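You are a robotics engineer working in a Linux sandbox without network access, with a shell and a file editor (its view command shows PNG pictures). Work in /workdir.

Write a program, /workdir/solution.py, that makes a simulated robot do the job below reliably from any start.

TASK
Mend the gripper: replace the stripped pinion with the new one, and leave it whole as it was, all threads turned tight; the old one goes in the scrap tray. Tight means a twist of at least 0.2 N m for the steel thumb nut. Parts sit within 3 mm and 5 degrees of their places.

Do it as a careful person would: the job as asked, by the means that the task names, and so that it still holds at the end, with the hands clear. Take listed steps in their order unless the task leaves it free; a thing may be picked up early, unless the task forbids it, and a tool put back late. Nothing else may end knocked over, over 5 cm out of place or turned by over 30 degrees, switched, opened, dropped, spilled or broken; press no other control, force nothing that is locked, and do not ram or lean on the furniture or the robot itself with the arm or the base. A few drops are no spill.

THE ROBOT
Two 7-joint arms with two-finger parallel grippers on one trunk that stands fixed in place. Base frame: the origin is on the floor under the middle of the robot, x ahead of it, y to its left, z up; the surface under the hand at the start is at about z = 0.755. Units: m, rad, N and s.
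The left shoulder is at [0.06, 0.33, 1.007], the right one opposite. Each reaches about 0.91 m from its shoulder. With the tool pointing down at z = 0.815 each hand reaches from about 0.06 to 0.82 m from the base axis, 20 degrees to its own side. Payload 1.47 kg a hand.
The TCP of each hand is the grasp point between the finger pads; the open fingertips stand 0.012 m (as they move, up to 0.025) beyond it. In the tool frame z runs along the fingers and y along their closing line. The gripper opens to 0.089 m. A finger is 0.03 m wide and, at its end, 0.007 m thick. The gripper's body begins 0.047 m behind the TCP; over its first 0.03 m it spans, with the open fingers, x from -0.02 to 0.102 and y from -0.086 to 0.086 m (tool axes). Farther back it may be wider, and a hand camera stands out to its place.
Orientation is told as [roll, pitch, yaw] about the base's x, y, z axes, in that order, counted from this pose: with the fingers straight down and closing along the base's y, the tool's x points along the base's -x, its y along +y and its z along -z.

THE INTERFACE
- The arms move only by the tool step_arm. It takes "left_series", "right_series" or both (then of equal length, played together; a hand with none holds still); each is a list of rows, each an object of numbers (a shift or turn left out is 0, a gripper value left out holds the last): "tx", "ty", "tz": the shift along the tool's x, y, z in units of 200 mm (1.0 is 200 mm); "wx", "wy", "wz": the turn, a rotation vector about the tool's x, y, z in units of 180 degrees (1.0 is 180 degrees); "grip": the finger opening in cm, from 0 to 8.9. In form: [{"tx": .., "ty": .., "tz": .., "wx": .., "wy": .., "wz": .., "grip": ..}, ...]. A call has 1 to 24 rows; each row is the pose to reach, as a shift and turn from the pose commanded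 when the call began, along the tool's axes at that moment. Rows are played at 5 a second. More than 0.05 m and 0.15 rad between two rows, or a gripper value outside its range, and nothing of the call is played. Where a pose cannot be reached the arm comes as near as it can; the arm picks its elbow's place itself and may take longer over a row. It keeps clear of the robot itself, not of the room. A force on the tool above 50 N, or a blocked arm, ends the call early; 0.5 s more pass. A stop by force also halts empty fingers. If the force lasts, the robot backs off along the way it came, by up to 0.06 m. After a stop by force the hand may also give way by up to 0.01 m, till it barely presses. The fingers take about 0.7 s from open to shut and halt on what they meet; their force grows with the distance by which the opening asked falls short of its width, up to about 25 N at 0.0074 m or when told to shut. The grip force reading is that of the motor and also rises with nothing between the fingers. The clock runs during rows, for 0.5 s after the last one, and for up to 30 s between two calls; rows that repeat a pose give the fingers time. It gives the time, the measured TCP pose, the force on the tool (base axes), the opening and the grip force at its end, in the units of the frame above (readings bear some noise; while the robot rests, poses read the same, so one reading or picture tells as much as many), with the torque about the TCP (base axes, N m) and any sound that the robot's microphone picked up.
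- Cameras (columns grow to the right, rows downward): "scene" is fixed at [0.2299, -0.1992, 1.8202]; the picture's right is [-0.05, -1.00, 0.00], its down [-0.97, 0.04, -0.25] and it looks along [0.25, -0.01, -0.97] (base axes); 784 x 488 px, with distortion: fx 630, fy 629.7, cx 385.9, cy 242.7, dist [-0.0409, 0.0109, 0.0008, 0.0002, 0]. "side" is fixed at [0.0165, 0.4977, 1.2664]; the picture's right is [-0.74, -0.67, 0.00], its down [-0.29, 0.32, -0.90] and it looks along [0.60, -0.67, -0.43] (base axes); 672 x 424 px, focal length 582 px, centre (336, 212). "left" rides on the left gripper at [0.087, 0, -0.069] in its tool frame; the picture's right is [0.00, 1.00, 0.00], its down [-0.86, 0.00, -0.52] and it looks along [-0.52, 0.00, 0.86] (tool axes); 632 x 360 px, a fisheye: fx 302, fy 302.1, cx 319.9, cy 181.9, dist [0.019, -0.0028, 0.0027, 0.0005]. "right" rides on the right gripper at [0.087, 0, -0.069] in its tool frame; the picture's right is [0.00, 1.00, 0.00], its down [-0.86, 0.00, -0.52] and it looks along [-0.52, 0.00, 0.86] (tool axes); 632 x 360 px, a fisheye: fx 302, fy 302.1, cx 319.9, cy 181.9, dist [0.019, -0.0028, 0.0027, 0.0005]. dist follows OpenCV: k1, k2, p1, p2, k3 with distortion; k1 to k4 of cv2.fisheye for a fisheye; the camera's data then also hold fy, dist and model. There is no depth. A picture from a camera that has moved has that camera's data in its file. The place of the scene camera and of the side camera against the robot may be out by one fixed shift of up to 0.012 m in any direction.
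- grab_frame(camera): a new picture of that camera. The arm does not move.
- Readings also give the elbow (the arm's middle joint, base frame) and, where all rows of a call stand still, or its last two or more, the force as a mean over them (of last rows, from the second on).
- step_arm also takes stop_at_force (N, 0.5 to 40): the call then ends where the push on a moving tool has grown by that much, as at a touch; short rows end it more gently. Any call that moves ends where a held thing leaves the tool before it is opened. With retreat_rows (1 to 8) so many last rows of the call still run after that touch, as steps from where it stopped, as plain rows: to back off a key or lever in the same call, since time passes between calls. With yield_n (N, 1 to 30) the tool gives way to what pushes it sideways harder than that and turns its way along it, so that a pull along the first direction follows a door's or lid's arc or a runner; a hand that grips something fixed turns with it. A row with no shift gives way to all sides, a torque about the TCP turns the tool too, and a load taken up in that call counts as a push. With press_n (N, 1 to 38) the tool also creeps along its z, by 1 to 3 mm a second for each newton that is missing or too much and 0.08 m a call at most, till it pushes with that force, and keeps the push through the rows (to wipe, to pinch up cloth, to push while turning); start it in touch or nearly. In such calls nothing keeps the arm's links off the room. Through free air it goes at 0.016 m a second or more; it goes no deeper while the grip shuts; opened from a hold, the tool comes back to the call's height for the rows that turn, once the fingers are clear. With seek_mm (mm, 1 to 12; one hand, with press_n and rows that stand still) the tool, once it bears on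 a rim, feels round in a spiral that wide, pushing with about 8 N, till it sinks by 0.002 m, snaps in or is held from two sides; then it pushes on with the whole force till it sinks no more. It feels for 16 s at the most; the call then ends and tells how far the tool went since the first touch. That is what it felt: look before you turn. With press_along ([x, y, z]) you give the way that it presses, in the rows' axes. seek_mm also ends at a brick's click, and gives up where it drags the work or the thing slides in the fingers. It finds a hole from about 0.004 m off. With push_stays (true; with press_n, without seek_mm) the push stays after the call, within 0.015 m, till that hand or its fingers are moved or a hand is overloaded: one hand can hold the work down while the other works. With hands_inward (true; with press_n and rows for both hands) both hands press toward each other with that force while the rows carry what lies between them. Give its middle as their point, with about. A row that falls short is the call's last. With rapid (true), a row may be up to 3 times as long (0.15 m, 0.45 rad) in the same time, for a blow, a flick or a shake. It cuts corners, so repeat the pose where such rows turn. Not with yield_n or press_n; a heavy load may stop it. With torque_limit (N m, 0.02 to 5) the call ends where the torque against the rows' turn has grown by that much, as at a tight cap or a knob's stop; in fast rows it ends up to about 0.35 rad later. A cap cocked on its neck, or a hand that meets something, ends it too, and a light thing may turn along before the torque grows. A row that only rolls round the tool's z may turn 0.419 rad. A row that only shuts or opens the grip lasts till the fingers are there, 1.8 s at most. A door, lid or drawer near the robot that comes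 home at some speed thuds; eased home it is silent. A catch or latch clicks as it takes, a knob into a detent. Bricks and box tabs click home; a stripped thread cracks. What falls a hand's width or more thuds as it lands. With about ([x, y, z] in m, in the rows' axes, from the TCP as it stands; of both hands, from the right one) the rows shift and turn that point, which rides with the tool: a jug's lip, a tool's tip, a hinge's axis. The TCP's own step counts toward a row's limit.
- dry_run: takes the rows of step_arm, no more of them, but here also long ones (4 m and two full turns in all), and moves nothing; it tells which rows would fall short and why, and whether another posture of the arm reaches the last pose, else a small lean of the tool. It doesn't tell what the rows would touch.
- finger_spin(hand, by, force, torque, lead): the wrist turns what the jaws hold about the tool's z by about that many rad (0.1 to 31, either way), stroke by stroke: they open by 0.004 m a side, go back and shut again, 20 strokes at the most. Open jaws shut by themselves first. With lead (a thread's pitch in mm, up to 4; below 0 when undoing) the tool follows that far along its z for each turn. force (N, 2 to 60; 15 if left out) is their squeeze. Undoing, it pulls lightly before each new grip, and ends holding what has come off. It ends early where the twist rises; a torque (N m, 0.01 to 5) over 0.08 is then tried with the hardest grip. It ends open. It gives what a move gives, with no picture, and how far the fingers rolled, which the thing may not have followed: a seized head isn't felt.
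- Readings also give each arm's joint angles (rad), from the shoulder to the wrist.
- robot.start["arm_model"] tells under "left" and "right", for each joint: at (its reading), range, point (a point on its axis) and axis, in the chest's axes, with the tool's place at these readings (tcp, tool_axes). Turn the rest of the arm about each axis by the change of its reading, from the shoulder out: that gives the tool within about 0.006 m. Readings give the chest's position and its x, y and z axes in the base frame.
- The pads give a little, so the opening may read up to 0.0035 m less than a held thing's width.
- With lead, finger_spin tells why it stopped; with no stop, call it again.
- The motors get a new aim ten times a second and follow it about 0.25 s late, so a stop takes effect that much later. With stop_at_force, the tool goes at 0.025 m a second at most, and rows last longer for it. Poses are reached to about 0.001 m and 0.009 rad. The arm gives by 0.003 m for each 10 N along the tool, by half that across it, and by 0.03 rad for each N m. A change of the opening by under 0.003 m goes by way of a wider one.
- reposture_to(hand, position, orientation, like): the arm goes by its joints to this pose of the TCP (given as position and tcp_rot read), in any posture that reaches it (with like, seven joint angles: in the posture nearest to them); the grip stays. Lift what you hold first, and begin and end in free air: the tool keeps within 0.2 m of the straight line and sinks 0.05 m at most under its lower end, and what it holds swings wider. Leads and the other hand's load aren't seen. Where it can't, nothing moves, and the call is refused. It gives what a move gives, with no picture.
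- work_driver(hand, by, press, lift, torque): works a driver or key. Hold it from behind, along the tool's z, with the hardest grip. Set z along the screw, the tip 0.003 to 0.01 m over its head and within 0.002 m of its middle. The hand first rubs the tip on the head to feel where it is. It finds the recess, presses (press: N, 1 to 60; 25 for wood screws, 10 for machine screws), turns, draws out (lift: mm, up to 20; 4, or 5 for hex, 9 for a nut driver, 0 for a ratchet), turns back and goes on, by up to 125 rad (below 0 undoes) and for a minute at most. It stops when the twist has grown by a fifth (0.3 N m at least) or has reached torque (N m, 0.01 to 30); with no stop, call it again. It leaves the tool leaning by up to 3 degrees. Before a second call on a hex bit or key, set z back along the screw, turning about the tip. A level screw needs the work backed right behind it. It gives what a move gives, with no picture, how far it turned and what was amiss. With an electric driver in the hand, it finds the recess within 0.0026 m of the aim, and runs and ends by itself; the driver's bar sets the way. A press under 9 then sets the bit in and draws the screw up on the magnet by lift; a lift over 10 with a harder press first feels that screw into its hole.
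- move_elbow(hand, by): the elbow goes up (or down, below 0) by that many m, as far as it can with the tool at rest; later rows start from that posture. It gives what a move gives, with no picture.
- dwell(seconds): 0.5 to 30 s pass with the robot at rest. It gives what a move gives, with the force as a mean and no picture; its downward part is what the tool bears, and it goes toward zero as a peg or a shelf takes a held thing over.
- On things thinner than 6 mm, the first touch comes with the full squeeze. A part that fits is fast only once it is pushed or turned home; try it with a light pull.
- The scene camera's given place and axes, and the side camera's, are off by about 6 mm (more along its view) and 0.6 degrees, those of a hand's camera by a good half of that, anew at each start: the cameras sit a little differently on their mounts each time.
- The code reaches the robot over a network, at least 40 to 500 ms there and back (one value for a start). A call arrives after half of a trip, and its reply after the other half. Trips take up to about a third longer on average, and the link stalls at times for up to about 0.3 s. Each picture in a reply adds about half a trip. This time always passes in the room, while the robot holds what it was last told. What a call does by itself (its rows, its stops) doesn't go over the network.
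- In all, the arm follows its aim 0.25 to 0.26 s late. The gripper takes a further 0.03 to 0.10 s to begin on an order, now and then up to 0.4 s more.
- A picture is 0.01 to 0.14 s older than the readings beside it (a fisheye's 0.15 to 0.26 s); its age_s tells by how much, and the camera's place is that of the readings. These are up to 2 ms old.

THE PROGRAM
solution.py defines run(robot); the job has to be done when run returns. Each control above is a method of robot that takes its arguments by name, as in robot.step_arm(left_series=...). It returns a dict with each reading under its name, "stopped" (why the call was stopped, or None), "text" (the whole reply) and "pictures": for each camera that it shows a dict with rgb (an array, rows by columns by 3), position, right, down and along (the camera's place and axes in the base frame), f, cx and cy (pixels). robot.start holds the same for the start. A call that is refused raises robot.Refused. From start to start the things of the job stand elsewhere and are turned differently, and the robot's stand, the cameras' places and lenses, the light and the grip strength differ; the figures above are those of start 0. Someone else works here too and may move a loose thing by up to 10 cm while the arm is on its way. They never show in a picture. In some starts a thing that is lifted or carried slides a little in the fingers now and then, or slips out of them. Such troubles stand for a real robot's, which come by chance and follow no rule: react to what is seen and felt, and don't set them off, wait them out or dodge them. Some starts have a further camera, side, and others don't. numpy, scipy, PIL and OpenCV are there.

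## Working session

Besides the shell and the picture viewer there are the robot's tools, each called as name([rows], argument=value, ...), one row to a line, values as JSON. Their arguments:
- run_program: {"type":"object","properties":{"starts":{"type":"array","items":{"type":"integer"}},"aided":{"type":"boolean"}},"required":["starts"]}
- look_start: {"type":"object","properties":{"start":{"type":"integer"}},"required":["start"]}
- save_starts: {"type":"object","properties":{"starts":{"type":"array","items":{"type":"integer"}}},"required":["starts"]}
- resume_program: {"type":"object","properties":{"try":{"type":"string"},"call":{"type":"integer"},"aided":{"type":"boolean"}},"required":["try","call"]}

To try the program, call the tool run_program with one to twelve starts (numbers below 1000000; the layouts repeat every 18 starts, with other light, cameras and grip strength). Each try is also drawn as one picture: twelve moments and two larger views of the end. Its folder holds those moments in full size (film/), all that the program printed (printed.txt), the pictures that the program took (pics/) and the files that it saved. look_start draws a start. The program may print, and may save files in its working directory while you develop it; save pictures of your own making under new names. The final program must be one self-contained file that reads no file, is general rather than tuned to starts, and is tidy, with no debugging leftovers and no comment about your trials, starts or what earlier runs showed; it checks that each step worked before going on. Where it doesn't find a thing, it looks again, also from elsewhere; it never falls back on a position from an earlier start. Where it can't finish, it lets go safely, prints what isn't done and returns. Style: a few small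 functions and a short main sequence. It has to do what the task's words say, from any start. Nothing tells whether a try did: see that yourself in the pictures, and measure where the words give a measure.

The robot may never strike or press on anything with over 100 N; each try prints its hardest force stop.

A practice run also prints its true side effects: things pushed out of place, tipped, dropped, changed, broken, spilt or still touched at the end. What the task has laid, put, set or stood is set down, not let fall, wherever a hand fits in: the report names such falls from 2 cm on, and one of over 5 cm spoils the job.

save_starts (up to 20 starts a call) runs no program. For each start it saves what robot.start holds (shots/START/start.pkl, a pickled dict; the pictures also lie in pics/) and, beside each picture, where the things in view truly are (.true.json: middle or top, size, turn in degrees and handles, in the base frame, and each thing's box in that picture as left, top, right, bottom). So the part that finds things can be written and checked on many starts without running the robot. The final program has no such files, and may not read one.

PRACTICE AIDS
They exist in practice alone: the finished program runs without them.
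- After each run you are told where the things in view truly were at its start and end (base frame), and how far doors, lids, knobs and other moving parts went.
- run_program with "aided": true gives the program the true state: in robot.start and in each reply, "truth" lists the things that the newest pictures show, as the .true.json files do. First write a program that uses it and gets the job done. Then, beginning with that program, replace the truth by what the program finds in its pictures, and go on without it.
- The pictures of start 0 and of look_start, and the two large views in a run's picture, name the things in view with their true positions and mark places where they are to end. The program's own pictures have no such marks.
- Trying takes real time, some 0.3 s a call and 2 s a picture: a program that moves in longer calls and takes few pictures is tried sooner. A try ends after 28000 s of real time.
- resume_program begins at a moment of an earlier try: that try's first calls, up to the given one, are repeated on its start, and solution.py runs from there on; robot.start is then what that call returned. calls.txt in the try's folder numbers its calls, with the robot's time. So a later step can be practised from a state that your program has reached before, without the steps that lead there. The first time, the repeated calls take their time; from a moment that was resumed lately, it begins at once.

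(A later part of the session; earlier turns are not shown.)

run_program(starts=[0,3,5,10,11,12,13,15], aided=true)

```text
start 0: the program ran to its end; ended at 1674 s after 828 calls; force stops 0; side effects: none; picture: runs/031_start0/film.png
truly, at the start (base frame, m): pinion middle [0.458, -0.209, 0.767], turned 110.0 degrees; bronze sleeve middle [0.62, -0.12, 0.845], turned -90.0 degrees; bearing bridge middle [0.62, -0.12, 0.857], turned -90.0 degrees; steel thumb nut middle [0.62, -0.068, 0.869], turned -90.0 degrees; steel thumb nut middle [0.62, -0.172, 0.869], turned -90.0 degrees; stripped pinion middle [0.62, -0.12, 0.827], turned -90.0 degrees; scrap top [0.58, 0.09, 0.759], turned -90.0 degrees; scrap tray middle [0.58, 0.09, 0.769], turned -90.0 degrees
truly, at the end (base frame, m):

start 3: the program crashed; ended at 1155 s after 528 calls; force stops 0; side effects: gr nut0 on the floor; gr nut1 on the floor; picture: runs/031_start3/film.png
truly, at the start (base frame, m): pinion middle [0.477, -0.061, 0.767], turned -10.0 degrees; bronze sleeve middle [0.52, 0.08, 0.845], turned -90.0 degrees; bearing bridge middle [0.52, 0.08, 0.857], turned -90.0 degrees; steel thumb nut middle [0.52, 0.132, 0.869], turned -90.0 degrees; steel thumb nut middle [0.52, 0.028, 0.869], turned -90.0 degrees; stripped pinion middle [0.52, 0.08, 0.827], turned -90.0 degrees; scrap top [0.48, 0.29, 0.759], turned -90.0 degrees; scrap tray middle [0.48, 0.29, 0.769], turned -90.0 degrees; gripper leaflet middle [0.658, -0.223, 0.888], turned -87.0 degrees
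truly, at the end (base frame, m): pinion middle [0.477, -0.061, 0.767], turned -10.0 degrees; bronze sleeve middle [0.52, 0.08, 0.845], turned -90.0 degrees; bearing bridge middle [0.603, 0.308, 0.759], turned 90.0 degrees; steel thumb nut middle [0.875, -0.105, 0.013], turned -168.0 degrees; steel thumb nut middle [0.854, -0.523, 0.013], turned -105.0 degrees; stripped pinion middle [0.52, 0.08, 0.827], turned -90.0 degrees; scrap top [0.48, 0.29, 0.759], turned -90.0 degrees; gripper leaflet middle [0.658, -0.223, 0.888], turned -87.0 degrees
Traceback (most recent call last):
  File "solution.py", line 1247, in run
    real_run(Spy(robot))
    ~~~~~~~~^^^^^^^^^^^^
  File "solution.py", line 1312, in experiment
    if part is bridge: bench.earlier.append(edge_maps(bench, views_from(bench, ALL_VIEWS, WIDE)))
                                            ~~~~~~~~~^^^^^^^^^^^^^^^^^^^^^^^^^^^^^^^^^^^^^^^^^^^
  File "solution.py", line 1214, in g
    r = f(*a, **k)
  File "solution.py", line 686, in edge_maps
    for view in views:
                ^^^^^
  File "solution.py", line 592, in views_from
    travel(bench, bench.at(behind, left), np.radians(heading), opening, height)
    ~~~~~~^^^^^^^^^^^^^^^^^^^^^^^^^^^^^^^^^^^^^^^^^^^^^^^^^^^^^^^^^^^^^^^^^^^^^
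  File "solution.py", line 568, in travel
    hand.move(goal, min(heading, hand.azimuth(goal) + WRIST_RANGE), grip)
    ~~~~~~~~~^^^^^^^^^^^^^^^^^^^^^^^^^^^^^^^^^^^^^^^^^^^^^^^^^^^^^^^^^^^^
  File "solution.py", line 395, in move
    raise Trouble(f"the {self.side} hand fell short")
<run_path>.Trouble: the left hand fell short

start 5: the program ran to its end; ended at 1970 s after 976 calls; force stops 0; side effects: none; picture: runs/031_start5/film.png
truly, at the start (base frame, m): pinion middle [0.51, 0.238, 0.771], turned -94.0 degrees; bronze sleeve middle [0.42, 0.23, 0.845], turned -90.0 degrees; bearing bridge middle [0.42, 0.23, 0.857], turned -90.0 degrees; steel thumb nut middle [0.42, 0.282, 0.869], turned -90.0 degrees; steel thumb nut middle [0.42, 0.178, 0.869], turned -90.0 degrees; stripped pinion middle [0.42, 0.23, 0.827], turned -90.0 degrees; scrap top [0.38, 0.44, 0.759], turned -90.0 degrees; gripper leaflet middle [0.501, -0.081, 0.888], turned -87.0 degrees; scrap tray middle [0.38, 0.44, 0.769], turned -90.0 degrees
truly, at the end (base frame, m): pinion middle [0.558, 0.341, 0.773], turned 144.0 degrees; bronze sleeve middle [0.471, 0.27, 0.771], turned -91.0 degrees; bearing bridge middle [0.558, 0.27, 0.759], turned -107.0 degrees; steel thumb nut middle [0.491, 0.374, 0.762], turned 65.0 degrees; steel thumb nut middle [0.593, 0.266, 0.762], turned 12.0 degrees; stripped pinion middle [0.379, 0.441, 0.771], turned -55.0 degrees; scrap top [0.38, 0.44, 0.759], turned -90.0 degrees; scrap tray middle [0.38, 0.44, 0.769], turned -90.0 degrees; milk jug middle [0.785, 0.47, 0.79], turned 100.0 degrees; teaspoon middle [0.795, 0.34, 0.747], turned 8.0 degrees; sponge middle [0.945, 0.34, 0.756]; gripper leaflet middle [0.501,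 -0.081, 0.888], turned -87.0 degrees

start 10: the program ran to its end; ended at 2788 s after 1310 calls; force stops 0; side effects: gr worn was dropped, not set down; picture: runs/031_start10/film.png
truly, at the start (base frame, m): pinion middle [0.445, -0.241, 0.767], turned -167.0 degrees; bearing bridge middle [0.62, 0.03, 0.857], turned -90.0 degrees; steel thumb nut middle [0.62, 0.082, 0.869], turned -90.0 degrees; steel thumb nut middle [0.62, -0.022, 0.869], turned -90.0 degrees; stripped pinion middle [0.62, 0.03, 0.827], turned -90.0 degrees; scrap top [0.604, 0.166, 0.764], turned -11.0 degrees; scrap tray middle [0.604, 0.167, 0.773], turned -11.0 degrees
truly, at the end (base frame, m): pinion middle [0.644, 0.295, 0.767], turned -142.0 degrees; bearing bridge middle [0.722, 0.242, 0.759], turned -68.0 degrees; steel thumb nut middle [0.657, 0.207, 0.773], turned 68.0 degrees; steel thumb nut middle [0.652, 0.182, 0.775], turned 68.0 degrees; stripped pinion middle [0.67, 0.145, 0.769], turned 107.0 degrees; scrap top [0.596, 0.189, 0.763], turned -22.0 degrees; scrap tray middle [0.596, 0.189, 0.773], turned -22.0 degrees; milk jug middle [0.985, 0.27, 0.79], turned 100.0 degrees; teaspoon middle [0.995, 0.14, 0.747], turned 8.0 degrees

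start 11: the program ran to its end; ended at 1616 s after 820 calls; force stops 4, the hardest at 50 N; side effects: gr sleeve on the floor; gr nut0 on the floor; picture: runs/031_start11/film.png
truly, at the start (base frame, m): pinion middle [0.479, -0.259, 0.767], turned 112.0 degrees; bearing bridge middle [0.57, -0.12, 0.857], turned -90.0 degrees; steel thumb nut middle [0.57, -0.068, 0.869], turned -90.0 degrees; steel thumb nut middle [0.57, -0.172, 0.869], turned -90.0 degrees; stripped pinion middle [0.57, -0.12, 0.827], turned -90.0 degrees; scrap top [0.53, 0.09, 0.759], turned -90.0 degrees; scrap tray middle [0.53, 0.09, 0.769], turned -90.0 degrees; gripper leaflet middle [0.668, -0.421, 0.888], turned -89.0 degrees
truly, at the end (base frame, m): pinion middle [0.417, -0.264, 0.773], turned 106.0 degrees; bronze sleeve middle [0.248, -0.225, 0.008], turned 31.0 degrees; bearing bridge middle [0.546, -0.105, 0.829], turned -87.0 degrees; steel thumb nut middle [0.044, 0.818, 0.007], turned 143.0 degrees; steel thumb nut middle [0.496, -0.19, 0.762], turned 52.0 degrees; stripped pinion middle [0.57, -0.12, 0.827], turned -90.0 degrees; scrap top [0.53, 0.09, 0.759], turned -90.0 degrees; scrap tray middle [0.53, 0.09, 0.769], turned -90.0 degrees; gripper leaflet middle [0.668, -0.421, 0.888], turned -89.0 degrees

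start 12: the program ran to its end; ended at 1784 s after 1002 calls; force stops 0; side effects: none; picture: runs/031_start12/film.png
truly, at the start (base frame, m): pinion middle [0.503, -0.347, 0.767], turned -11.0 degrees; bronze sleeve middle [0.57, -0.07, 0.845], turned -90.0 degrees; bearing bridge middle [0.57, -0.07, 0.857], turned -90.0 degrees; steel thumb nut middle [0.57, -0.018, 0.869], turned -90.0 degrees; steel thumb nut middle [0.57, -0.122, 0.869], turned -90.0 degrees; stripped pinion middle [0.57, -0.07, 0.827], turned -90.0 degrees; scrap top [0.53, 0.14, 0.759], turned -90.0 degrees; scrap tray middle [0.53, 0.14, 0.769], turned -90.0 degrees; gripper leaflet middle [0.703, -0.386, 0.888], turned -91.0 degrees
truly, at the end (base frame, m): pinion middle [0.438, -0.349, 0.767], turned -101.0 degrees; bronze sleeve middle [0.442, -0.174, 0.761], turned 69.0 degrees; bearing bridge middle [0.417, 0.011, 0.759], turned -90.0 degrees; steel thumb nut middle [0.501, -0.107, 0.762], turned -55.0 degrees; steel thumb nut middle [0.498, -0.267, 0.762], turned 105.0 degrees; stripped pinion middle [0.53, 0.137, 0.771], turned -9.0 degrees; scrap top [0.53, 0.14, 0.759], turned -90.0 degrees; gripper leaflet middle [0.703, -0.386, 0.888], turned -91.0 degrees

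start 13: the program ran to its end; ended at 1991 s after 932 calls; force stops 0; side effects: gr pinion on the floor; picture: runs/031_start13/film.png
truly, at the start (base frame, m): pinion middle [0.514, -0.265, 0.767], turned 176.0 degrees; bearing bridge middle [0.62, -0.12, 0.857], turned -90.0 degrees; steel thumb nut middle [0.62, -0.068, 0.869], turned -90.0 degrees; steel thumb nut middle [0.62, -0.172, 0.869], turned -90.0 degrees; stripped pinion middle [0.62, -0.12, 0.827], turned -90.0 degrees; scrap top [0.58, 0.09, 0.759], turned -90.0 degrees; scrap tray middle [0.58, 0.09, 0.769], turned -90.0 degrees
truly, at the end (base frame, m):

start 15: the program ran to its end; ended at 1486 s after 787 calls; force stops 0; side effects: gr pinion is still touched; picture: runs/031_start15/film.png
truly, at the start (base frame, m): pinion middle [0.419, -0.088, 0.767], turned -120.0 degrees; bronze sleeve middle [0.52, 0.08, 0.845], turned -90.0 degrees; bearing bridge middle [0.52, 0.08, 0.857], turned -90.0 degrees; steel thumb nut middle [0.52, 0.132, 0.869], turned -90.0 degrees; steel thumb nut middle [0.52, 0.028, 0.869], turned -90.0 degrees; stripped pinion middle [0.52, 0.08, 0.827], turned -90.0 degrees; scrap top [0.48, 0.29, 0.759], turned -90.0 degrees; scrap tray middle [0.48, 0.29, 0.769], turned -90.0 degrees; gripper leaflet middle [0.669, -0.225, 0.888], turned -90.0 degrees
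truly, at the end (base frame, m): pinion middle [0.06, -0.125, 0.152], turned 128.0 degrees; bronze sleeve middle [0.608, 0.328, 0.761], turned -134.0 degrees; bearing bridge middle [0.644, 0.224, 0.759], turned -90.0 degrees; steel thumb nut middle [1.144, 0.435, 0.753], turned 177.0 degrees; steel thumb nut middle [0.913, 0.153, 0.747], turned -149.0 degrees; stripped pinion middle [0.48, 0.293, 0.771], turned 76.0 degrees; scrap top [0.478, 0.291, 0.759], turned -91.0 degrees; gripper leaflet middle [0.669, -0.225, 0.888], turned -90.0 degrees
```

```bash
cd /workdir
for d in runs/031_*; do echo "== $d"; grep -E "RESULT|OUTCOME|AGAIN|SKIP" $d/notes.txt | sed 's/^\[ *\([0-9]*\) *[0-9.]*\] */\1 /' | cut -c1-130; done
```

```text
== runs/031_start0
73 RESULT left nut [-0.012, -0.185, 0.007] (27.0, 180)
140 OUTCOME OK left nut attempts 1 calls 67 tilt 0
147 RESULT left nut [-0.115, -0.127, 0.013] (-86.0, 90)
211 OUTCOME OK left nut attempts 1 calls 64 tilt 0
269 RESULT right nut [-0.057, -0.098, 0.007] (164.0, 0)
332 OUTCOME OK right nut attempts 1 calls 63 tilt 0
339 RESULT right nut [-0.15, -0.136, 0.007] (139.0, 180)
401 OUTCOME OK right nut attempts 1 calls 62 tilt 0
423 RESULT bridge [-0.001, -0.0, 0.102] (-90.0, 0)
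432 OUTCOME OK bridge attempts 1 calls 9 tilt 0
439 RESULT bridge [-0.187, 0.032, 0.004] (-91.0, 0)
491 OUTCOME OK bridge attempts 1 calls 52 tilt 0
532 RESULT sleeve [-0.104, -0.001, 0.006] (-93.0, 180)
563 AGAIN sleeve the sleeve is no longer there
571 AGAIN sleeve the sleeve is no longer there
585 AGAIN sleeve the sleeve is no longer there
599 AGAIN sleeve the sleeve is no longer there
599 OUTCOME FAILED sleeve 67
621 RESULT stripped pinion [-0.147, 0.003, 0.012] (-90.0, 0)
668 OUTCOME OK stripped pinion attempts 1 calls 47 tilt 0
696 RESULT new pinion [-0.013, -0.032, 0.08] (138.0, 47)
731 AGAIN new pinion the new pinion did not come up with the hand
750 AGAIN new pinion the fingers missed the new pinion
786 AGAIN new pinion the fingers missed the new pinion
825 AGAIN new pinion the fingers missed the new pinion
825 OUTCOME FAILED new pinion 129
== runs/031_start10
88 RESULT left nut [0.017, 0.245, 0.007] (121.0, 0)
124 OUTCOME OK left nut attempts 1 calls 36 tilt 0
131 RESULT left nut [0.021, 0.176, 0.018] (163.0, 85)
170 AGAIN left nut the left nut is not to be seen
218 AGAIN left nut the fingers missed the left nut
271 AGAIN left nut the fingers missed the left nut
322 AGAIN left nut the fingers missed the left nut
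322 OUTCOME FAILED left nut 191
390 RESULT right nut [0.015, 0.13, 0.021] (54.0, 90)
438 AGAIN right nut the fingers missed the right nut
489 AGAIN right nut the fingers missed the right nut
541 AGAIN right nut the fingers missed the right nut
593 AGAIN right nut the fingers missed the right nut
593 OUTCOME FAILED right nut 203
613 RESULT bridge [0.026, 0.207, 0.025] (-84.0, 20)
661 AGAIN bridge the fingers missed the bridge
704 AGAIN bridge the bridge is not to be seen
755 AGAIN bridge the fingers missed the bridge
807 AGAIN bridge the fingers missed the bridge
807 OUTCOME FAILED bridge 194
842 RESULT sleeve None None
876 AGAIN sleeve the left hand fell short
910 AGAIN sleeve the fingers missed the sleeve
945 AGAIN sleeve the fingers missed the sleeve
987 AGAIN sleeve the fingers missed the sleeve
987 OUTCOME FAILED sleeve 145
1007 RESULT stripped pinion [0.036, 0.118, 0.014] (151.0, 119)
1054 AGAIN stripped pinion the fingers missed the stripped pinion
1105 AGAIN stripped pinion the fingers missed the stripped pinion
1157 AGAIN stripped pinion the fingers missed the stripped pinion
1200 AGAIN stripped pinion the stripped pinion is not to be seen
1200 OUTCOME FAILED stripped pinion 193
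1225 RESULT new pinion [-0.096, -0.128, 0.012] (-154.0, 0)
1262 OUTCOME OK new pinion attempts 1 calls 37 tilt 0
1269 RESULT new pinion [-0.082, -0.111, 0.012] (-157.0, 0)
1305 OUTCOME OK new pinion attempts 1 calls 36 tilt 0
== runs/031_start11
77 RESULT left nut [0.045, 0.182, 0.007] (-62.0, 180)
139 OUTCOME OK left nut attempts 1 calls 62 tilt 0
146 RESULT left nut [-0.526, 0.937, -0.748] (143.0, 180)
186 AGAIN left nut the left nut is not to be seen
228 AGAIN left nut the left nut is not to be seen
228 OUTCOME FAILED left nut 82
280 RESULT right nut [-0.074, -0.071, 0.007] (52.0, 0)
312 AGAIN right nut the right hand was stopped in row 2 (right hand): the force on the tool passed its limit at 50 N (the readings
321 AGAIN right nut the right hand was stopped in row 2 (right hand): the force on the tool passed its limit at 50 N (the readings
336 AGAIN right nut the right hand was stopped in row 2 (right hand): the force on the tool passed its limit at 50 N (the readings
351 AGAIN right nut the right hand was stopped in row 2 (right hand): the force on the tool passed its limit at 50 N (the readings
351 OUTCOME FAILED right nut 71
378 RESULT bridge [-0.162, 0.08, 0.004] (-98.0, 0)
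430 OUTCOME OK bridge attempts 1 calls 52 tilt 0
437 RESULT bridge [-0.024, 0.014, 0.074] (-88.0, 0)
447 AGAIN bridge the bridge is not held as it should be
459 AGAIN bridge the bridge is not held as it should be
504 AGAIN bridge there is no room for the fingers at the bridge
514 AGAIN bridge there is no room for the fingers at the bridge
514 OUTCOME FAILED bridge 77
549 RESULT sleeve [-0.019, -0.02, 0.085] (-87.0, 0)
608 OUTCOME OK sleeve attempts 1 calls 59 tilt 0
615 RESULT sleeve None None
648 AGAIN sleeve the sleeve is not to be seen
676 AGAIN sleeve the sleeve is not to be seen
697 AGAIN sleeve the sleeve is not to be seen
732 AGAIN sleeve the sleeve is not to be seen
732 OUTCOME FAILED sleeve 117
739 AGAIN stripped pinion the fingers met something at the stripped pinion
746 AGAIN stripped pinion the fingers met something at the stripped pinion
756 AGAIN stripped pinion the fingers met something at the stripped pinion
764 AGAIN stripped pinion the fingers met something at the stripped pinion
764 OUTCOME FAILED stripped pinion 30
788 RESULT new pinion [-0.153, -0.145, 0.018] (106.0, 90)
793 AGAIN new pinion the fingers met something at the new pinion
801 AGAIN new pinion the fingers met something at the new pinion
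809 AGAIN new pinion the fingers met something at the new pinion
817 AGAIN new pinion the fingers met something at the new pinion
817 OUTCOME FAILED new pinion 29
== runs/031_start12
76 RESULT left nut [-0.026, -0.15, 0.007] (-16.0, 180)
194 OUTCOME OK left nut attempts 1 calls 118 tilt 0
201 RESULT left nut [-0.069, -0.038, 0.007] (-54.0, 0)
241 AGAIN left nut the left nut is not to be seen
283 AGAIN left nut the left nut is not to be seen
325 AGAIN left nut the left nut is out of reach
333 AGAIN left nut the left nut is out of reach
333 OUTCOME FAILED left nut 132
393 RESULT right nut [-0.069, -0.038, 0.007] (-54.0, 0)
460 OUTCOME OK right nut attempts 1 calls 67 tilt 0
467 RESULT right nut [-0.069, -0.038, 0.007] (-54.0, 0)
509 OUTCOME OK right nut attempts 1 calls 42 tilt 0
530 RESULT bridge [-0.0, 0.0, 0.102] (-90.0, 0)
541 OUTCOME OK bridge attempts 1 calls 11 tilt 0
548 RESULT bridge [-0.171, 0.066, 0.004] (-77.0, 180)
603 OUTCOME OK bridge attempts 1 calls 55 tilt 180
646 RESULT sleeve [-0.128, -0.096, 0.006] (-93.0, 0)
690 OUTCOME OK sleeve attempts 1 calls 44 tilt 0
697 RESULT sleeve [-0.152, -0.087, 0.006] (69.0, 0)
743 OUTCOME OK sleeve attempts 1 calls 46 tilt 0
768 RESULT stripped pinion [-0.12, -0.404, 0.012] (-7.0, 0)
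811 OUTCOME OK stripped pinion attempts 1 calls 43 tilt 0
840 RESULT new pinion [-0.035, -0.098, 0.018] (-2.0, 90)
928 OUTCOME OK new pinion attempts 1 calls 88 tilt 0
935 RESULT new pinion [-0.116, -0.08, 0.012] (-121.0, 0)
998 OUTCOME OK new pinion attempts 1 calls 63 tilt 0
== runs/031_start13
75 RESULT left nut [-0.13, 0.095, 0.007] (155.0, 0)
114 OUTCOME OK left nut attempts 1 calls 39 tilt 0
121 RESULT left nut [-0.002, 0.121, 0.007] (161.0, 0)
162 OUTCOME OK left nut attempts 1 calls 41 tilt 1
219 RESULT right nut [-0.008, -0.211, 0.007] (-44.0, 180)
282 OUTCOME OK right nut attempts 1 calls 63 tilt 0
289 RESULT right nut [-0.002, -0.218, 0.007] (154.0, 180)
352 OUTCOME OK right nut attempts 1 calls 63 tilt 0
373 RESULT bridge [0.0, -0.0, 0.102] (-90.0, 0)
384 OUTCOME OK bridge attempts 1 calls 11 tilt 1
391 RESULT bridge [-0.23, 0.005, 0.004] (-72.0, 180)
445 OUTCOME OK bridge attempts 1 calls 54 tilt 180
484 RESULT sleeve [-0.066, -0.141, 0.008] (-98.0, 90)
568 OUTCOME OK sleeve attempts 1 calls 84 tilt 0
575 RESULT sleeve [-0.052, -0.109, 0.006] (176.0, 0)
614 OUTCOME OK sleeve attempts 1 calls 39 tilt 0
640 RESULT stripped pinion [-0.12, -0.003, 0.025] (120.0, 58)
697 OUTCOME OK stripped pinion attempts 1 calls 57 tilt 58
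723 RESULT new pinion [-0.106, -0.145, 0.012] (176.0, 0)
772 AGAIN new pinion the fingers missed the new pinion
824 AGAIN new pinion the fingers missed the new pinion
877 AGAIN new pinion the fingers missed the new pinion
929 AGAIN new pinion the fingers missed the new pinion
929 OUTCOME FAILED new pinion 206
== runs/031_start15
88 RESULT left nut [0.624, 0.355, -0.002] (177.0, 90)
115 AGAIN left nut the left hand fell short
156 AGAIN left nut the left nut is not to be seen
185 AGAIN left nut the left hand fell short
207 AGAIN left nut the left hand fell short
207 OUTCOME FAILED left nut 119
274 RESULT right nut [0.624, 0.355, -0.002] (177.0, 90)
310 OUTCOME OK right nut attempts 1 calls 36 tilt 90
317 RESULT right nut [0.624, 0.355, -0.002] (177.0, 90)
337 AGAIN right nut the left hand fell short
379 AGAIN right nut the right nut is not to be seen
415 AGAIN right nut the left hand fell short
444 AGAIN right nut the left hand fell short
444 OUTCOME FAILED right nut 127
467 RESULT bridge [0.0, -0.0, 0.102] (-90.0, 0)
476 OUTCOME OK bridge attempts 1 calls 9 tilt 0
483 RESULT bridge [0.0, -0.0, 0.102] (-90.0, 0)
494 OUTCOME OK bridge attempts 1 calls 11 tilt 0
532 RESULT sleeve [0.019, 0.099, 0.006] (-133.0, 180)
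562 AGAIN sleeve the sleeve is no longer there
582 OUTCOME OK sleeve attempts 2 calls 50 tilt 180
589 RESULT sleeve [0.032, 0.105, 0.006] (-122.0, 180)
626 OUTCOME OK sleeve attempts 1 calls 37 tilt 180
646 RESULT stripped pinion [0.225, 0.234, 0.012] (81.0, 0)
682 OUTCOME OK stripped pinion attempts 1 calls 36 tilt 0
708 RESULT new pinion [-0.097, -0.144, 0.012] (-119.0, 0)
747 OUTCOME OK new pinion attempts 1 calls 39 tilt 0
754 RESULT new pinion [-0.46, -0.205, -0.603] (128.0, 0)
780 AGAIN new pinion the left hand fell short
785 AGAIN new pinion the left hand fell short
785 OUTCOME FAILED new pinion 31
== runs/031_start3
89 RESULT left nut [0.452, -0.166, -0.742] (178.0, 90)
116 AGAIN left nut the left hand fell short
145 AGAIN left nut the left hand fell short
145 OUTCOME FAILED left nut 56
213 RESULT right nut [-0.0, -0.052, 0.12] (24.0, 0)
236 OUTCOME OK right nut attempts 1 calls 23 tilt 0
243 RESULT right nut None None
276 AGAIN right nut the left hand fell short
311 AGAIN right nut the left hand fell short
333 AGAIN right nut the left hand fell short
362 AGAIN right nut the left hand fell short
362 OUTCOME FAILED right nut 119
383 RESULT bridge [0.069, 0.115, 0.01] (-90.0, 5)
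460 OUTCOME OK bridge attempts 1 calls 77 tilt 0
467 RESULT bridge [0.121, 0.147, 0.004] (91.0, 0)
523 OUTCOME OK bridge attempts 1 calls 56 tilt 0
== runs/031_start5
82 RESULT left nut [0.11, 0.162, 0.007] (72.0, 0)
121 OUTCOME OK left nut attempts 1 calls 39 tilt 1
128 RESULT left nut [-0.014, 0.108, 0.007] (79.0, 0)
168 OUTCOME OK left nut attempts 1 calls 40 tilt 0
232 RESULT right nut [0.17, 0.048, 0.007] (22.0, 0)
272 OUTCOME OK right nut attempts 1 calls 40 tilt 0
279 RESULT right nut [0.168, 0.047, 0.007] (21.0, 0)
320 OUTCOME OK right nut attempts 1 calls 41 tilt 1
343 RESULT bridge [0.138, 0.039, 0.004] (-107.0, 0)
395 AGAIN bridge the fingers missed the bridge
448 AGAIN bridge the fingers missed the bridge
500 AGAIN bridge the fingers missed the bridge
552 AGAIN bridge the fingers missed the bridge
552 OUTCOME FAILED bridge 209
594 RESULT sleeve [0.0, 0.0, 0.09] (-86.0, 0)
613 OUTCOME OK sleeve attempts 1 calls 19 tilt 1
620 RESULT sleeve [0.051, 0.04, 0.016] (-91.0, 90)
645 AGAIN sleeve there is no room for the fingers at the sleeve
653 AGAIN sleeve there is no room for the fingers at the sleeve
667 AGAIN sleeve the fingers missed the sleeve
697 AGAIN sleeve the left hand fell short
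697 OUTCOME FAILED sleeve 77
720 RESULT stripped pinion [-0.153, -0.019, 0.012] (-59.0, 0)
790 OUTCOME OK stripped pinion attempts 1 calls 70 tilt 0
860 AGAIN new pinion the new pinion is not to be seen
898 AGAIN new pinion the new pinion is not to be seen
936 AGAIN new pinion the new pinion is not to be seen
974 AGAIN new pinion the new pinion is not to be seen
974 OUTCOME FAILED new pinion 177
```

```bash
cd /workdir; cat > dev/seg.sh <<'E'
#!/bin/bash
# seg.sh RUN from to [pattern to drop]
awk -v a=$2 -v b=$3 '{s=$0; sub(/^\[ */,"",s); n=s+0; if(n>=a&&n<=b) print}' runs/$1/notes.txt | sed -E 's/^\[ *([0-9]+) +[0-9.]+\] */\1 /' | grep -vE "^[0-9]+ (PIC|> (use|edge_maps|lift|carry|changes|find_pose|find_stray)|< (edge_maps|carry|lift)|= (settle|best_heading|find_patch|close_on|bridge_pose)|TROUBLE (take|approach_loose|recover)|STOP .*a touch)" | grep -vE "${4:-^$}" | cut -c1-${W:-170}
E
chmod +x dev/seg.sh; dev/seg.sh 031_start0 73 140; echo; dev/seg.sh 031_start0 532 572; echo;  dev/seg.sh 031_start0 696 790
```

```text
73 RESULT left nut [-0.012, -0.185, 0.007] (27.0, 180)
73 > take left nut(lost [0.6207, -0.0676, 0.868] 0)
73 > find_seated left nut(lost [0.6207, -0.0676, 0.868] 0)
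75 = find_height <[0.619, -0.0676, 0.8701] yaw 0.0 s 0.27>  
75 < find_seated False left nut(lost [0.6207, -0.0676, 0.868] 90) TRUE off [-0.7, -104.4, -6.0] yaw -90.0 tilt 0 
75 > approach_loose left nut(lost [0.6207, -0.0676, 0.868] 90)
75 > recover left nut(lost [0.6207, -0.0676, 0.868] 90)
92 < changes <[0.6089, -0.2956, 0.755] yaw 0.0 s 0.94>  
99 < find_pose <[0.6094, -0.3051, 0.762] tilt 180 yaw 6 s 1.00> TRUE [0, 0, 0] tilt 180 [11, 133, 107] tilt 0 
99 < find_stray <[0.6094, -0.3051, 0.762] tilt 180 yaw 6 s 0.94>  cpu 1.7
99 > move_stray left nut(astray [0.6094, -0.3051, 0.755] 90) <[0.6094, -0.3051, 0.762] tilt 180 yaw 6 s 0.94>
99 = plan_grasp [0.6099, -0.3106, 0.7828] 1.6755 0.0388  
115 = free_spot [0.5689, -0.2556, 0.755]  
115 > set_down left nut(hand [0.6094, -0.3051, 0.755] 90) [0.5689, -0.2556, 0.755] 1.5708 1.1868
117 STOP [0.5683, -0.2565, 0.7782] stopped in row 13 (right hand): the force on the tool changed by as much as was asked; the commanded pose now 
121 < set_down None left nut(astray [0.5689, -0.2436, 0.755] 90) TRUE off [-5.9, -10.4, 0.0] yaw -44.0 tilt 0 
127 < find_pose <[0.5644, -0.2541, 0.762] tilt 0 yaw 6 s 1.08> TRUE [-1, 0, 0] tilt 0 [56, 82, 107] tilt 0 cpu 2.1
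127 < find_stray <[0.5644, -0.2541, 0.762] tilt 0 yaw 6 s 1.08>  cpu 2.1
129 = look <[0.5642, -0.2537, 0.755] yaw 0.0 s 1.43>  
129 = accept True left nut(astray [0.5642, -0.2537, 0.755] 0) TRUE off [-1.2, -0.3, 0.0] yaw -44.0 tilt 0 
132 = look <[0.564, -0.2533, 0.755] yaw 0.0 s 1.14>  
132 = accept True left nut(table [0.564, -0.2533, 0.755] 0) TRUE off [-1.0, -0.7, 0.0] yaw -44.0 tilt 0 
132 < approach_loose -1.8326  cpu 4.4
132 > reach_for left nut(table [0.564, -0.2533, 0.755] 0) -1.8326
140 = find_edges <[0.5643, -0.2538, 0.755] yaw 0.0 s 1.26>  
140 < take None offset [0.0002, -0.0006, 0.0275] turn 105.0 cpu 4.6
140 OUTCOME OK left nut attempts 1 calls 67 tilt 0

532 RESULT sleeve [-0.104, -0.001, 0.006] (-93.0, 180)
532 > take sleeve(lost [0.6209, -0.1196, 0.839] 0)
532 > find_seated sleeve(lost [0.6209, -0.1196, 0.839] 0)
534 = find_height <[0.6221, -0.1196, 0.8647] yaw 0.0 s 0.45>  
534 < find_seated False sleeve(lost [0.6209, -0.1196, 0.839] 90) TRUE off [-103.9, -1.4, -84.5] yaw -93.0 tilt 180 
534 > approach_loose sleeve(lost [0.6209, -0.1196, 0.839] 90)
534 > recover sleeve(lost [0.6209, -0.1196, 0.839] 90)
551 < changes <[0.5189, -0.1216, 0.755] yaw 0.0 s 0.66>  
558 < find_pose <[0.5179, -0.1206, 0.7615] tilt 0 yaw 0 s 1.13> TRUE [-1, 0, 0] tilt 180 cpu 1.8
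558 < find_stray <[0.5179, -0.1206, 0.7615] tilt 0 yaw 0 s 0.75>  cpu 2.7
560 = look <[0.5181, -0.1202, 0.755] yaw 0.0 s 1.48>  
560 = accept True sleeve(astray [0.5181, -0.1202, 0.755] 0) TRUE off [-1.1, -0.8, -0.5] yaw -93.0 tilt 180 
563 = look <[0.5109, -0.1129, 0.755] yaw 0.0 s 0.34>  
563 = accept False sleeve(table [0.5181, -0.1202, 0.755] 0) TRUE off [-1.1, -0.8, -0.5] yaw -93.0 tilt 180 
563 AGAIN sleeve the sleeve is no longer there
563 > let_go sleeve(table [0.5181, -0.1202, 0.755] 0)
566 > take sleeve(table [0.5181, -0.1202, 0.755] 0)
566 > approach_loose sleeve(table [0.5181, -0.1202, 0.755] 0)
566 > find_loose sleeve(table [0.5181, -0.1202, 0.755] 0)
568 = look <[0.5184, -0.1204, 0.755] yaw 0.0 s 1.08>  
568 = accept True sleeve(table [0.5184, -0.1204, 0.755] 0) TRUE off [-1.4, -0.6, -0.5] yaw -93.0 tilt 180 
568 < find_loose True  
571 = look <[0.5101, -0.1177, 0.755] yaw 0.0 s 0.28>  
571 = accept False sleeve(table [0.5184, -0.1204, 0.755] 0) TRUE off [-1.4, -0.6, -0.5] yaw -93.0 tilt 180 
571 AGAIN sleeve the sleeve is no longer there
571 > let_go sleeve(table [0.5184, -0.1204, 0.755] 0)

696 RESULT new pinion [-0.013, -0.032, 0.08] (138.0, 47)
696 > take new pinion(lost [0.4594, -0.2094, 0.755] 20)
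696 > find_seated new pinion(lost [0.4594, -0.2094, 0.755] 20)
698 = find_height <[0.6208, -0.1196, 0.8642] yaw 80.8 s 0.31>  cpu 1.7
698 < find_seated False new pinion(lost [0.4594, -0.2094, 0.755] 90) TRUE off [148.6, 57.4, 68.0] yaw 138.0 tilt 47 cpu 1.7
698 > approach_loose new pinion(lost [0.4594, -0.2094, 0.755] 90)
698 > recover new pinion(lost [0.4594, -0.2094, 0.755] 90)
715 < changes <[0.5189, -0.1216, 0.755] yaw 0.0 s 0.65>  
722 < find_pose <[0.5214, -0.1126, 0.773] tilt 90 yaw 276 s 0.28> TRUE [87, -39, 62] tilt 47 cpu 14.1
722 < find_stray <[0.5214, -0.1126, 0.773] tilt 90 yaw 276 s 0.18>  cpu 15.0
722 > move_stray new pinion(astray [0.5214, -0.1126, 0.755] 90) <[0.5214, -0.1126, 0.773] tilt 90 yaw 276 s 0.18>
722 = plan_grasp [0.5192, -0.1145, 0.7926] 1.4137 0.0540  
730 STOP [0.5045, -0.1157, 0.7926] stopped in row 4 (right hand): the force on the tool changed by as much as was asked; the commanded pose now l
731 TROUBLE lift the new pinion did not come up with the hand
731 TROUBLE move_stray the new pinion did not come up with the hand
731 AGAIN new pinion the new pinion did not come up with the hand
731 > let_go new pinion(astray [0.5214, -0.1126, 0.755] 90)
734 > take new pinion(astray [0.5214, -0.1126, 0.755] 90)
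734 > approach_loose new pinion(astray [0.5214, -0.1126, 0.755] 90)
734 > recover new pinion(astray [0.5214, -0.1126, 0.755] 90)
740 < find_pose <[0.5259, -0.1096, 0.825] tilt 90 yaw 270 s 0.38> TRUE [82, -42, 10] tilt 47 cpu 15.4
740 < find_stray <[0.5259, -0.1096, 0.825] tilt 90 yaw 270 s 0.38>  cpu 15.4
740 > move_stray new pinion(astray [0.5259, -0.1096, 0.755] 90) <[0.5259, -0.1096, 0.825] tilt 90 yaw 270 s 0.38>
740 = plan_grasp [0.5259, -0.1046, 0.8446] -1.5708 0.0490  
750 TROUBLE move_stray the fingers missed the new pinion
750 AGAIN new pinion the fingers missed the new pinion
750 > let_go new pinion(lost [0.5259, -0.1096, 0.755] 90)
753 > take new pinion(lost [0.5259, -0.1096, 0.755] 90)
753 > find_seated new pinion(lost [0.5259, -0.1096, 0.755] 90)
756 = find_height <[0.6209, -0.1196, 0.8623] yaw 79.5 s 0.27>  cpu 1.7
756 < find_seated False new pinion(lost [0.5259, -0.1096, 0.755] 90) TRUE off [82.1, -42.4, 68.0] yaw 138.0 tilt 47 cpu 1.7
756 > approach_loose new pinion(lost [0.5259, -0.1096, 0.755] 90)
756 > recover new pinion(lost [0.5259, -0.1096, 0.755] 90)
773 < changes <[0.5029, -0.1196, 0.755] yaw 0.0 s 0.73>  cpu 1.1
780 < find_pose <[0.5244, -0.1201, 0.8216] tilt 120 yaw 89 s 0.29> TRUE [84, -32, 13] tilt 47 cpu 15.2
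780 < find_stray <[0.5244, -0.1201, 0.8216] tilt 120 yaw 89 s 0.21>  cpu 16.3
780 > move_stray new pinion(astray [0.5244, -0.1201, 0.755] 90) <[0.5244, -0.1201, 0.8216] tilt 120 yaw 89 s 0.21>
780 = plan_grasp [0.5243, -0.1242, 0.8447] 1.5547 0.0490  
786 TROUBLE move_stray the fingers missed the new pinion
786 AGAIN new pinion the fingers missed the new pinion
786 > let_go new pinion(lost [0.5244, -0.1201, 0.755] 90)
789 > take new pinion(lost [0.5244, -0.1201, 0.755] 90)
789 > find_seated new pinion(lost [0.5244, -0.1201, 0.755] 90)
```

```bash
cd /workdir; X="> (take|find_seated|approach_loose|recover|let_go|move_stray|find_loose|reach_for)|find_height|find_seated False|< find_stray|TROUBLE"; dev/seg.sh 031_start10 131 272 "$X"; echo; dev/seg.sh 031_start10 390 489 "$X"; echo;  dev/seg.sh 031_start10 613 704 "$X"; echo; dev/seg.sh 031_start10 842 880 "$X"; echo; dev/seg.sh 031_start10 1007 1054 "$X"
```

```text
131 RESULT left nut [0.021, 0.176, 0.018] (163.0, 85)
149 < changes <[0.6446, 0.1981, 0.755] yaw 0.0 s 0.45> <[0.2946, -0.4099, 0.755] yaw 0.0 s 0.26> <[0.6386, -0.3739, 0.755] yaw 0.0 s 0.26>  
156 < find_pose <[0.6531, 0.2061, 0.7719] tilt 90 yaw 72 s 0.40> TRUE [-11, 0, 1] tilt 85 [-33, -228, 97] tilt 0 cpu 3.2
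163 < find_pose <[0.3136, -0.3949, 0.7679] tilt 90 yaw 198 s 0.01> TRUE [328, 601, 5] tilt 85 [306, 373, 101] tilt 0 
170 < find_pose <[0.6591, -0.3779, 0.7679] tilt 90 yaw 36 s 0.37> TRUE [-17, 584, 5] tilt 85 [-39, 356, 101] tilt 0 
170 AGAIN left nut the left nut is not to be seen
190 < changes <[0.6446, 0.1981, 0.755] yaw 0.0 s 0.48> <[0.4206, -0.3779, 0.755] yaw 0.0 s 0.25> <[0.2926, -0.3679, 0.755] yaw 0.0 s 0.25>  
197 < find_pose <[0.6421, 0.2066, 0.7719] tilt 90 yaw 264 s 0.51> TRUE [0, -1, 1] tilt 85 [-22, -229, 97] tilt 0 cpu 4.0
204 < find_pose <[0.3936, -0.3789, 0.762] tilt 0 yaw 6 s 0.11> TRUE [248, 585, 11] tilt 85 [226, 357, 107] tilt 0 
211 < find_pose <[0.2811, -0.3509, 0.7679] tilt 90 yaw 12 s 0.03> TRUE [361, 557, 5] tilt 85 [339, 329, 101] tilt 0 
211 = plan_grasp [0.6345, 0.2094, 0.7915] -0.6283 0.0380  
218 AGAIN left nut the fingers missed the left nut
239 < changes <[0.6466, 0.1801, 0.755] yaw 0.0 s 0.93> <[0.5766, 0.2601, 0.755] yaw 0.0 s 0.89> <[0.5086, 0.1801, 0.755] yaw 0.0 s 0.79>  
246 < find_pose <[0.6456, 0.1816, 0.7719] tilt 90 yaw 144 s 0.54> TRUE [-1, 0, 1] tilt 90 [-26, -204, 97] tilt 0 cpu 4.2
253 < find_pose <[0.5851, 0.2581, 0.7679] tilt 90 yaw 60 s 0.46> TRUE [60, -76, 5] tilt 90 [35, -280, 101] tilt 0 cpu 2.1
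260 < find_pose <[0.5251, 0.1686, 0.7679] tilt 90 yaw 48 s 0.46> TRUE [120, 13, 5] tilt 90 [95, -191, 101] tilt 0 cpu 2.1
260 = plan_grasp [0.6335, 0.1786, 0.794] -2.7227 0.0380  
268 STOP [0.634, 0.1784, 0.8111] stopped in row 7 (left hand): the force on the tool changed by as much as was asked; the commanded pose now li
271 AGAIN left nut the fingers missed the left nut

390 RESULT right nut [0.015, 0.13, 0.021] (54.0, 90)
408 < changes <[0.6406, 0.1601, 0.755] yaw 0.0 s 0.95> <[0.5786, 0.2601, 0.755] yaw 0.0 s 0.89> <[0.5086, 0.1801, 0.755] yaw 0.0 s 0.79>  
415 < find_pose <[0.6366, 0.1581, 0.7719] tilt 90 yaw 144 s 0.42> TRUE [10, 25, 1] tilt 90 [-1, 2, 4] tilt 90 cpu 2.0
422 < find_pose <[0.5881, 0.2576, 0.7679] tilt 90 yaw 234 s 0.45> TRUE [59, -75, 5] tilt 90 [48, -98, 8] tilt 90 cpu 2.0
429 < find_pose <[0.5256, 0.1691, 0.7679] tilt 90 yaw 48 s 0.44> TRUE [121, 14, 5] tilt 90 [110, -9, 8] tilt 90 cpu 2.0
429 = plan_grasp [0.5919, 0.2629, 0.7875] -2.1991 0.0388  
435 STOP [0.5913, 0.2629, 0.8072] stopped in row 6 (left hand): the force on the tool changed by as much as was asked; the commanded pose now li
438 AGAIN right nut the fingers missed the right nut
460 < changes <[0.6386, 0.1661, 0.755] yaw 0.0 s 0.96> <[0.5726, 0.2641, 0.755] yaw 0.0 s 0.90> <[0.5066, 0.1821, 0.755] yaw 0.0 s 0.83>  
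467 < find_pose <[0.6331, 0.1646, 0.7719] tilt 90 yaw 150 s 0.46> TRUE [10, 24, 1] tilt 90 [0, 1, 3] tilt 90 cpu 2.0
474 < find_pose <[0.5821, 0.2621, 0.7679] tilt 90 yaw 60 s 0.48> TRUE [61, -73, 5] tilt 90 [51, -96, 7] tilt 90 cpu 1.7
481 < find_pose <[0.5231, 0.1716, 0.7679] tilt 90 yaw 48 s 0.44> TRUE [120, 17, 5] tilt 90 [110, -6, 7] tilt 90 cpu 2.1
481 = plan_grasp [0.6254, 0.1754, 0.7915] 2.0944 0.0423  
486 STOP [0.6262, 0.1751, 0.8094] stopped in row 7 (left hand): the force on the tool changed by as much as was asked; the commanded pose now li
489 AGAIN right nut the fingers missed the right nut

613 RESULT bridge [0.026, 0.207, 0.025] (-84.0, 20)
631 < changes <[0.6366, 0.1701, 0.755] yaw 0.0 s 0.96> <[0.5666, 0.2681, 0.755] yaw 0.0 s 0.92> <[0.5046, 0.1841, 0.755] yaw 0.0 s 0.85>  
638 < find_pose <[0.6476, 0.2321, 0.7755] tilt 0 yaw 100 s 0.97> TRUE [-1, 5, 5] tilt 20 cpu 13.4
645 < find_pose <[0.6446, 0.2531, 0.7755] tilt 0 yaw 100 s 0.82> TRUE [2, -16, 5] tilt 20 cpu 13.1
652 < find_pose <[0.5046, 0.1841, 0.7555] tilt 0 yaw 0 s 0.00> TRUE [142, 53, 24] tilt 20 cpu 14.4
654 = look <[0.6415, 0.2359, 0.755] yaw 91.1 s 0.77>  
654 = accept True bridge(astray [0.6415, 0.2359, 0.755] 91) TRUE off [5.5, 1.1, 20.5] yaw -84.0 tilt 20 
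654 = plan_grasp [0.6479, 0.2302, 0.7951] -1.3963 0.0490  
658 STOP [0.6492, 0.2304, 0.8059] stopped in row 9 (left hand): the force on the tool changed by as much as was asked; the commanded pose now li
661 AGAIN bridge the fingers missed the bridge
683 < changes <[0.6406, 0.1721, 0.755] yaw 0.0 s 0.97> <[0.5686, 0.2681, 0.755] yaw 0.0 s 0.92> <[0.5086, 0.1841, 0.755] yaw 0.0 s 0.82>  
690 < find_pose <[0.7146, 0.2011, 0.7675] tilt 0 yaw 95 s 0.26> TRUE [7, 41, -8] tilt 0 cpu 8.0
697 < find_pose <[0.6201, 0.2751, 0.7715] tilt 0 yaw 15 s 0.17> TRUE [102, -33, -12] tilt 0 cpu 10.5
704 < find_pose <[0.5086, 0.1841, 0.7675] tilt 0 yaw 0 s 0.00> TRUE [213, 58, -9] tilt 0 cpu 15.4
704 AGAIN bridge the bridge is not to be seen

842 RESULT sleeve None None
860 < changes <[0.6886, -0.4099, 0.755] yaw 0.0 s 0.18> <[0.6726, -0.0019, 0.755] yaw 0.0 s 0.14> <[0.1806, -0.2899, 0.755] yaw 0.0 s 0.10>  
867 < find_pose <[0.6741, -0.4184, 0.7634] tilt 90 yaw 42 s 0.35> TRUE  
874 < find_pose <[0.6706, 0.0006, 0.8234] tilt 90 yaw 12 s 0.44> TRUE [-3, -2, -54] tilt 0 cpu 4.1
876 AGAIN sleeve the left hand fell short

1007 RESULT stripped pinion [0.036, 0.118, 0.014] (151.0, 119)
1025 < changes <[0.6506, 0.1421, 0.755] yaw 0.0 s 0.34> <[0.4426, -0.3819, 0.755] yaw 0.0 s 0.20> <[0.6326, 0.0341, 0.755] yaw 0.0 s 0.19>  
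1032 < find_pose <[0.6571, 0.1481, 0.7696] tilt 120 yaw 277 s 0.35> TRUE [0, 0, -1] tilt 119 cpu 21.6
1039 < find_pose <[0.4296, -0.3699, 0.773] tilt 90 yaw 192 s 0.02> TRUE [227, 518, -4] tilt 119 cpu 4.6
1046 < find_pose <[0.6396, 0.0296, 0.833] tilt 90 yaw 192 s 0.22> TRUE [17, 118, -64] tilt 119 cpu 42.2
1046 = plan_grasp [0.6566, 0.1522, 0.7927] -1.4500 0.0490  
1051 STOP [0.6566, 0.1521, 0.8114] stopped in row 7 (left hand): the force on the tool changed by as much as was asked; the commanded pose now li
1054 AGAIN stripped pinion the fingers missed the stripped pinion
```

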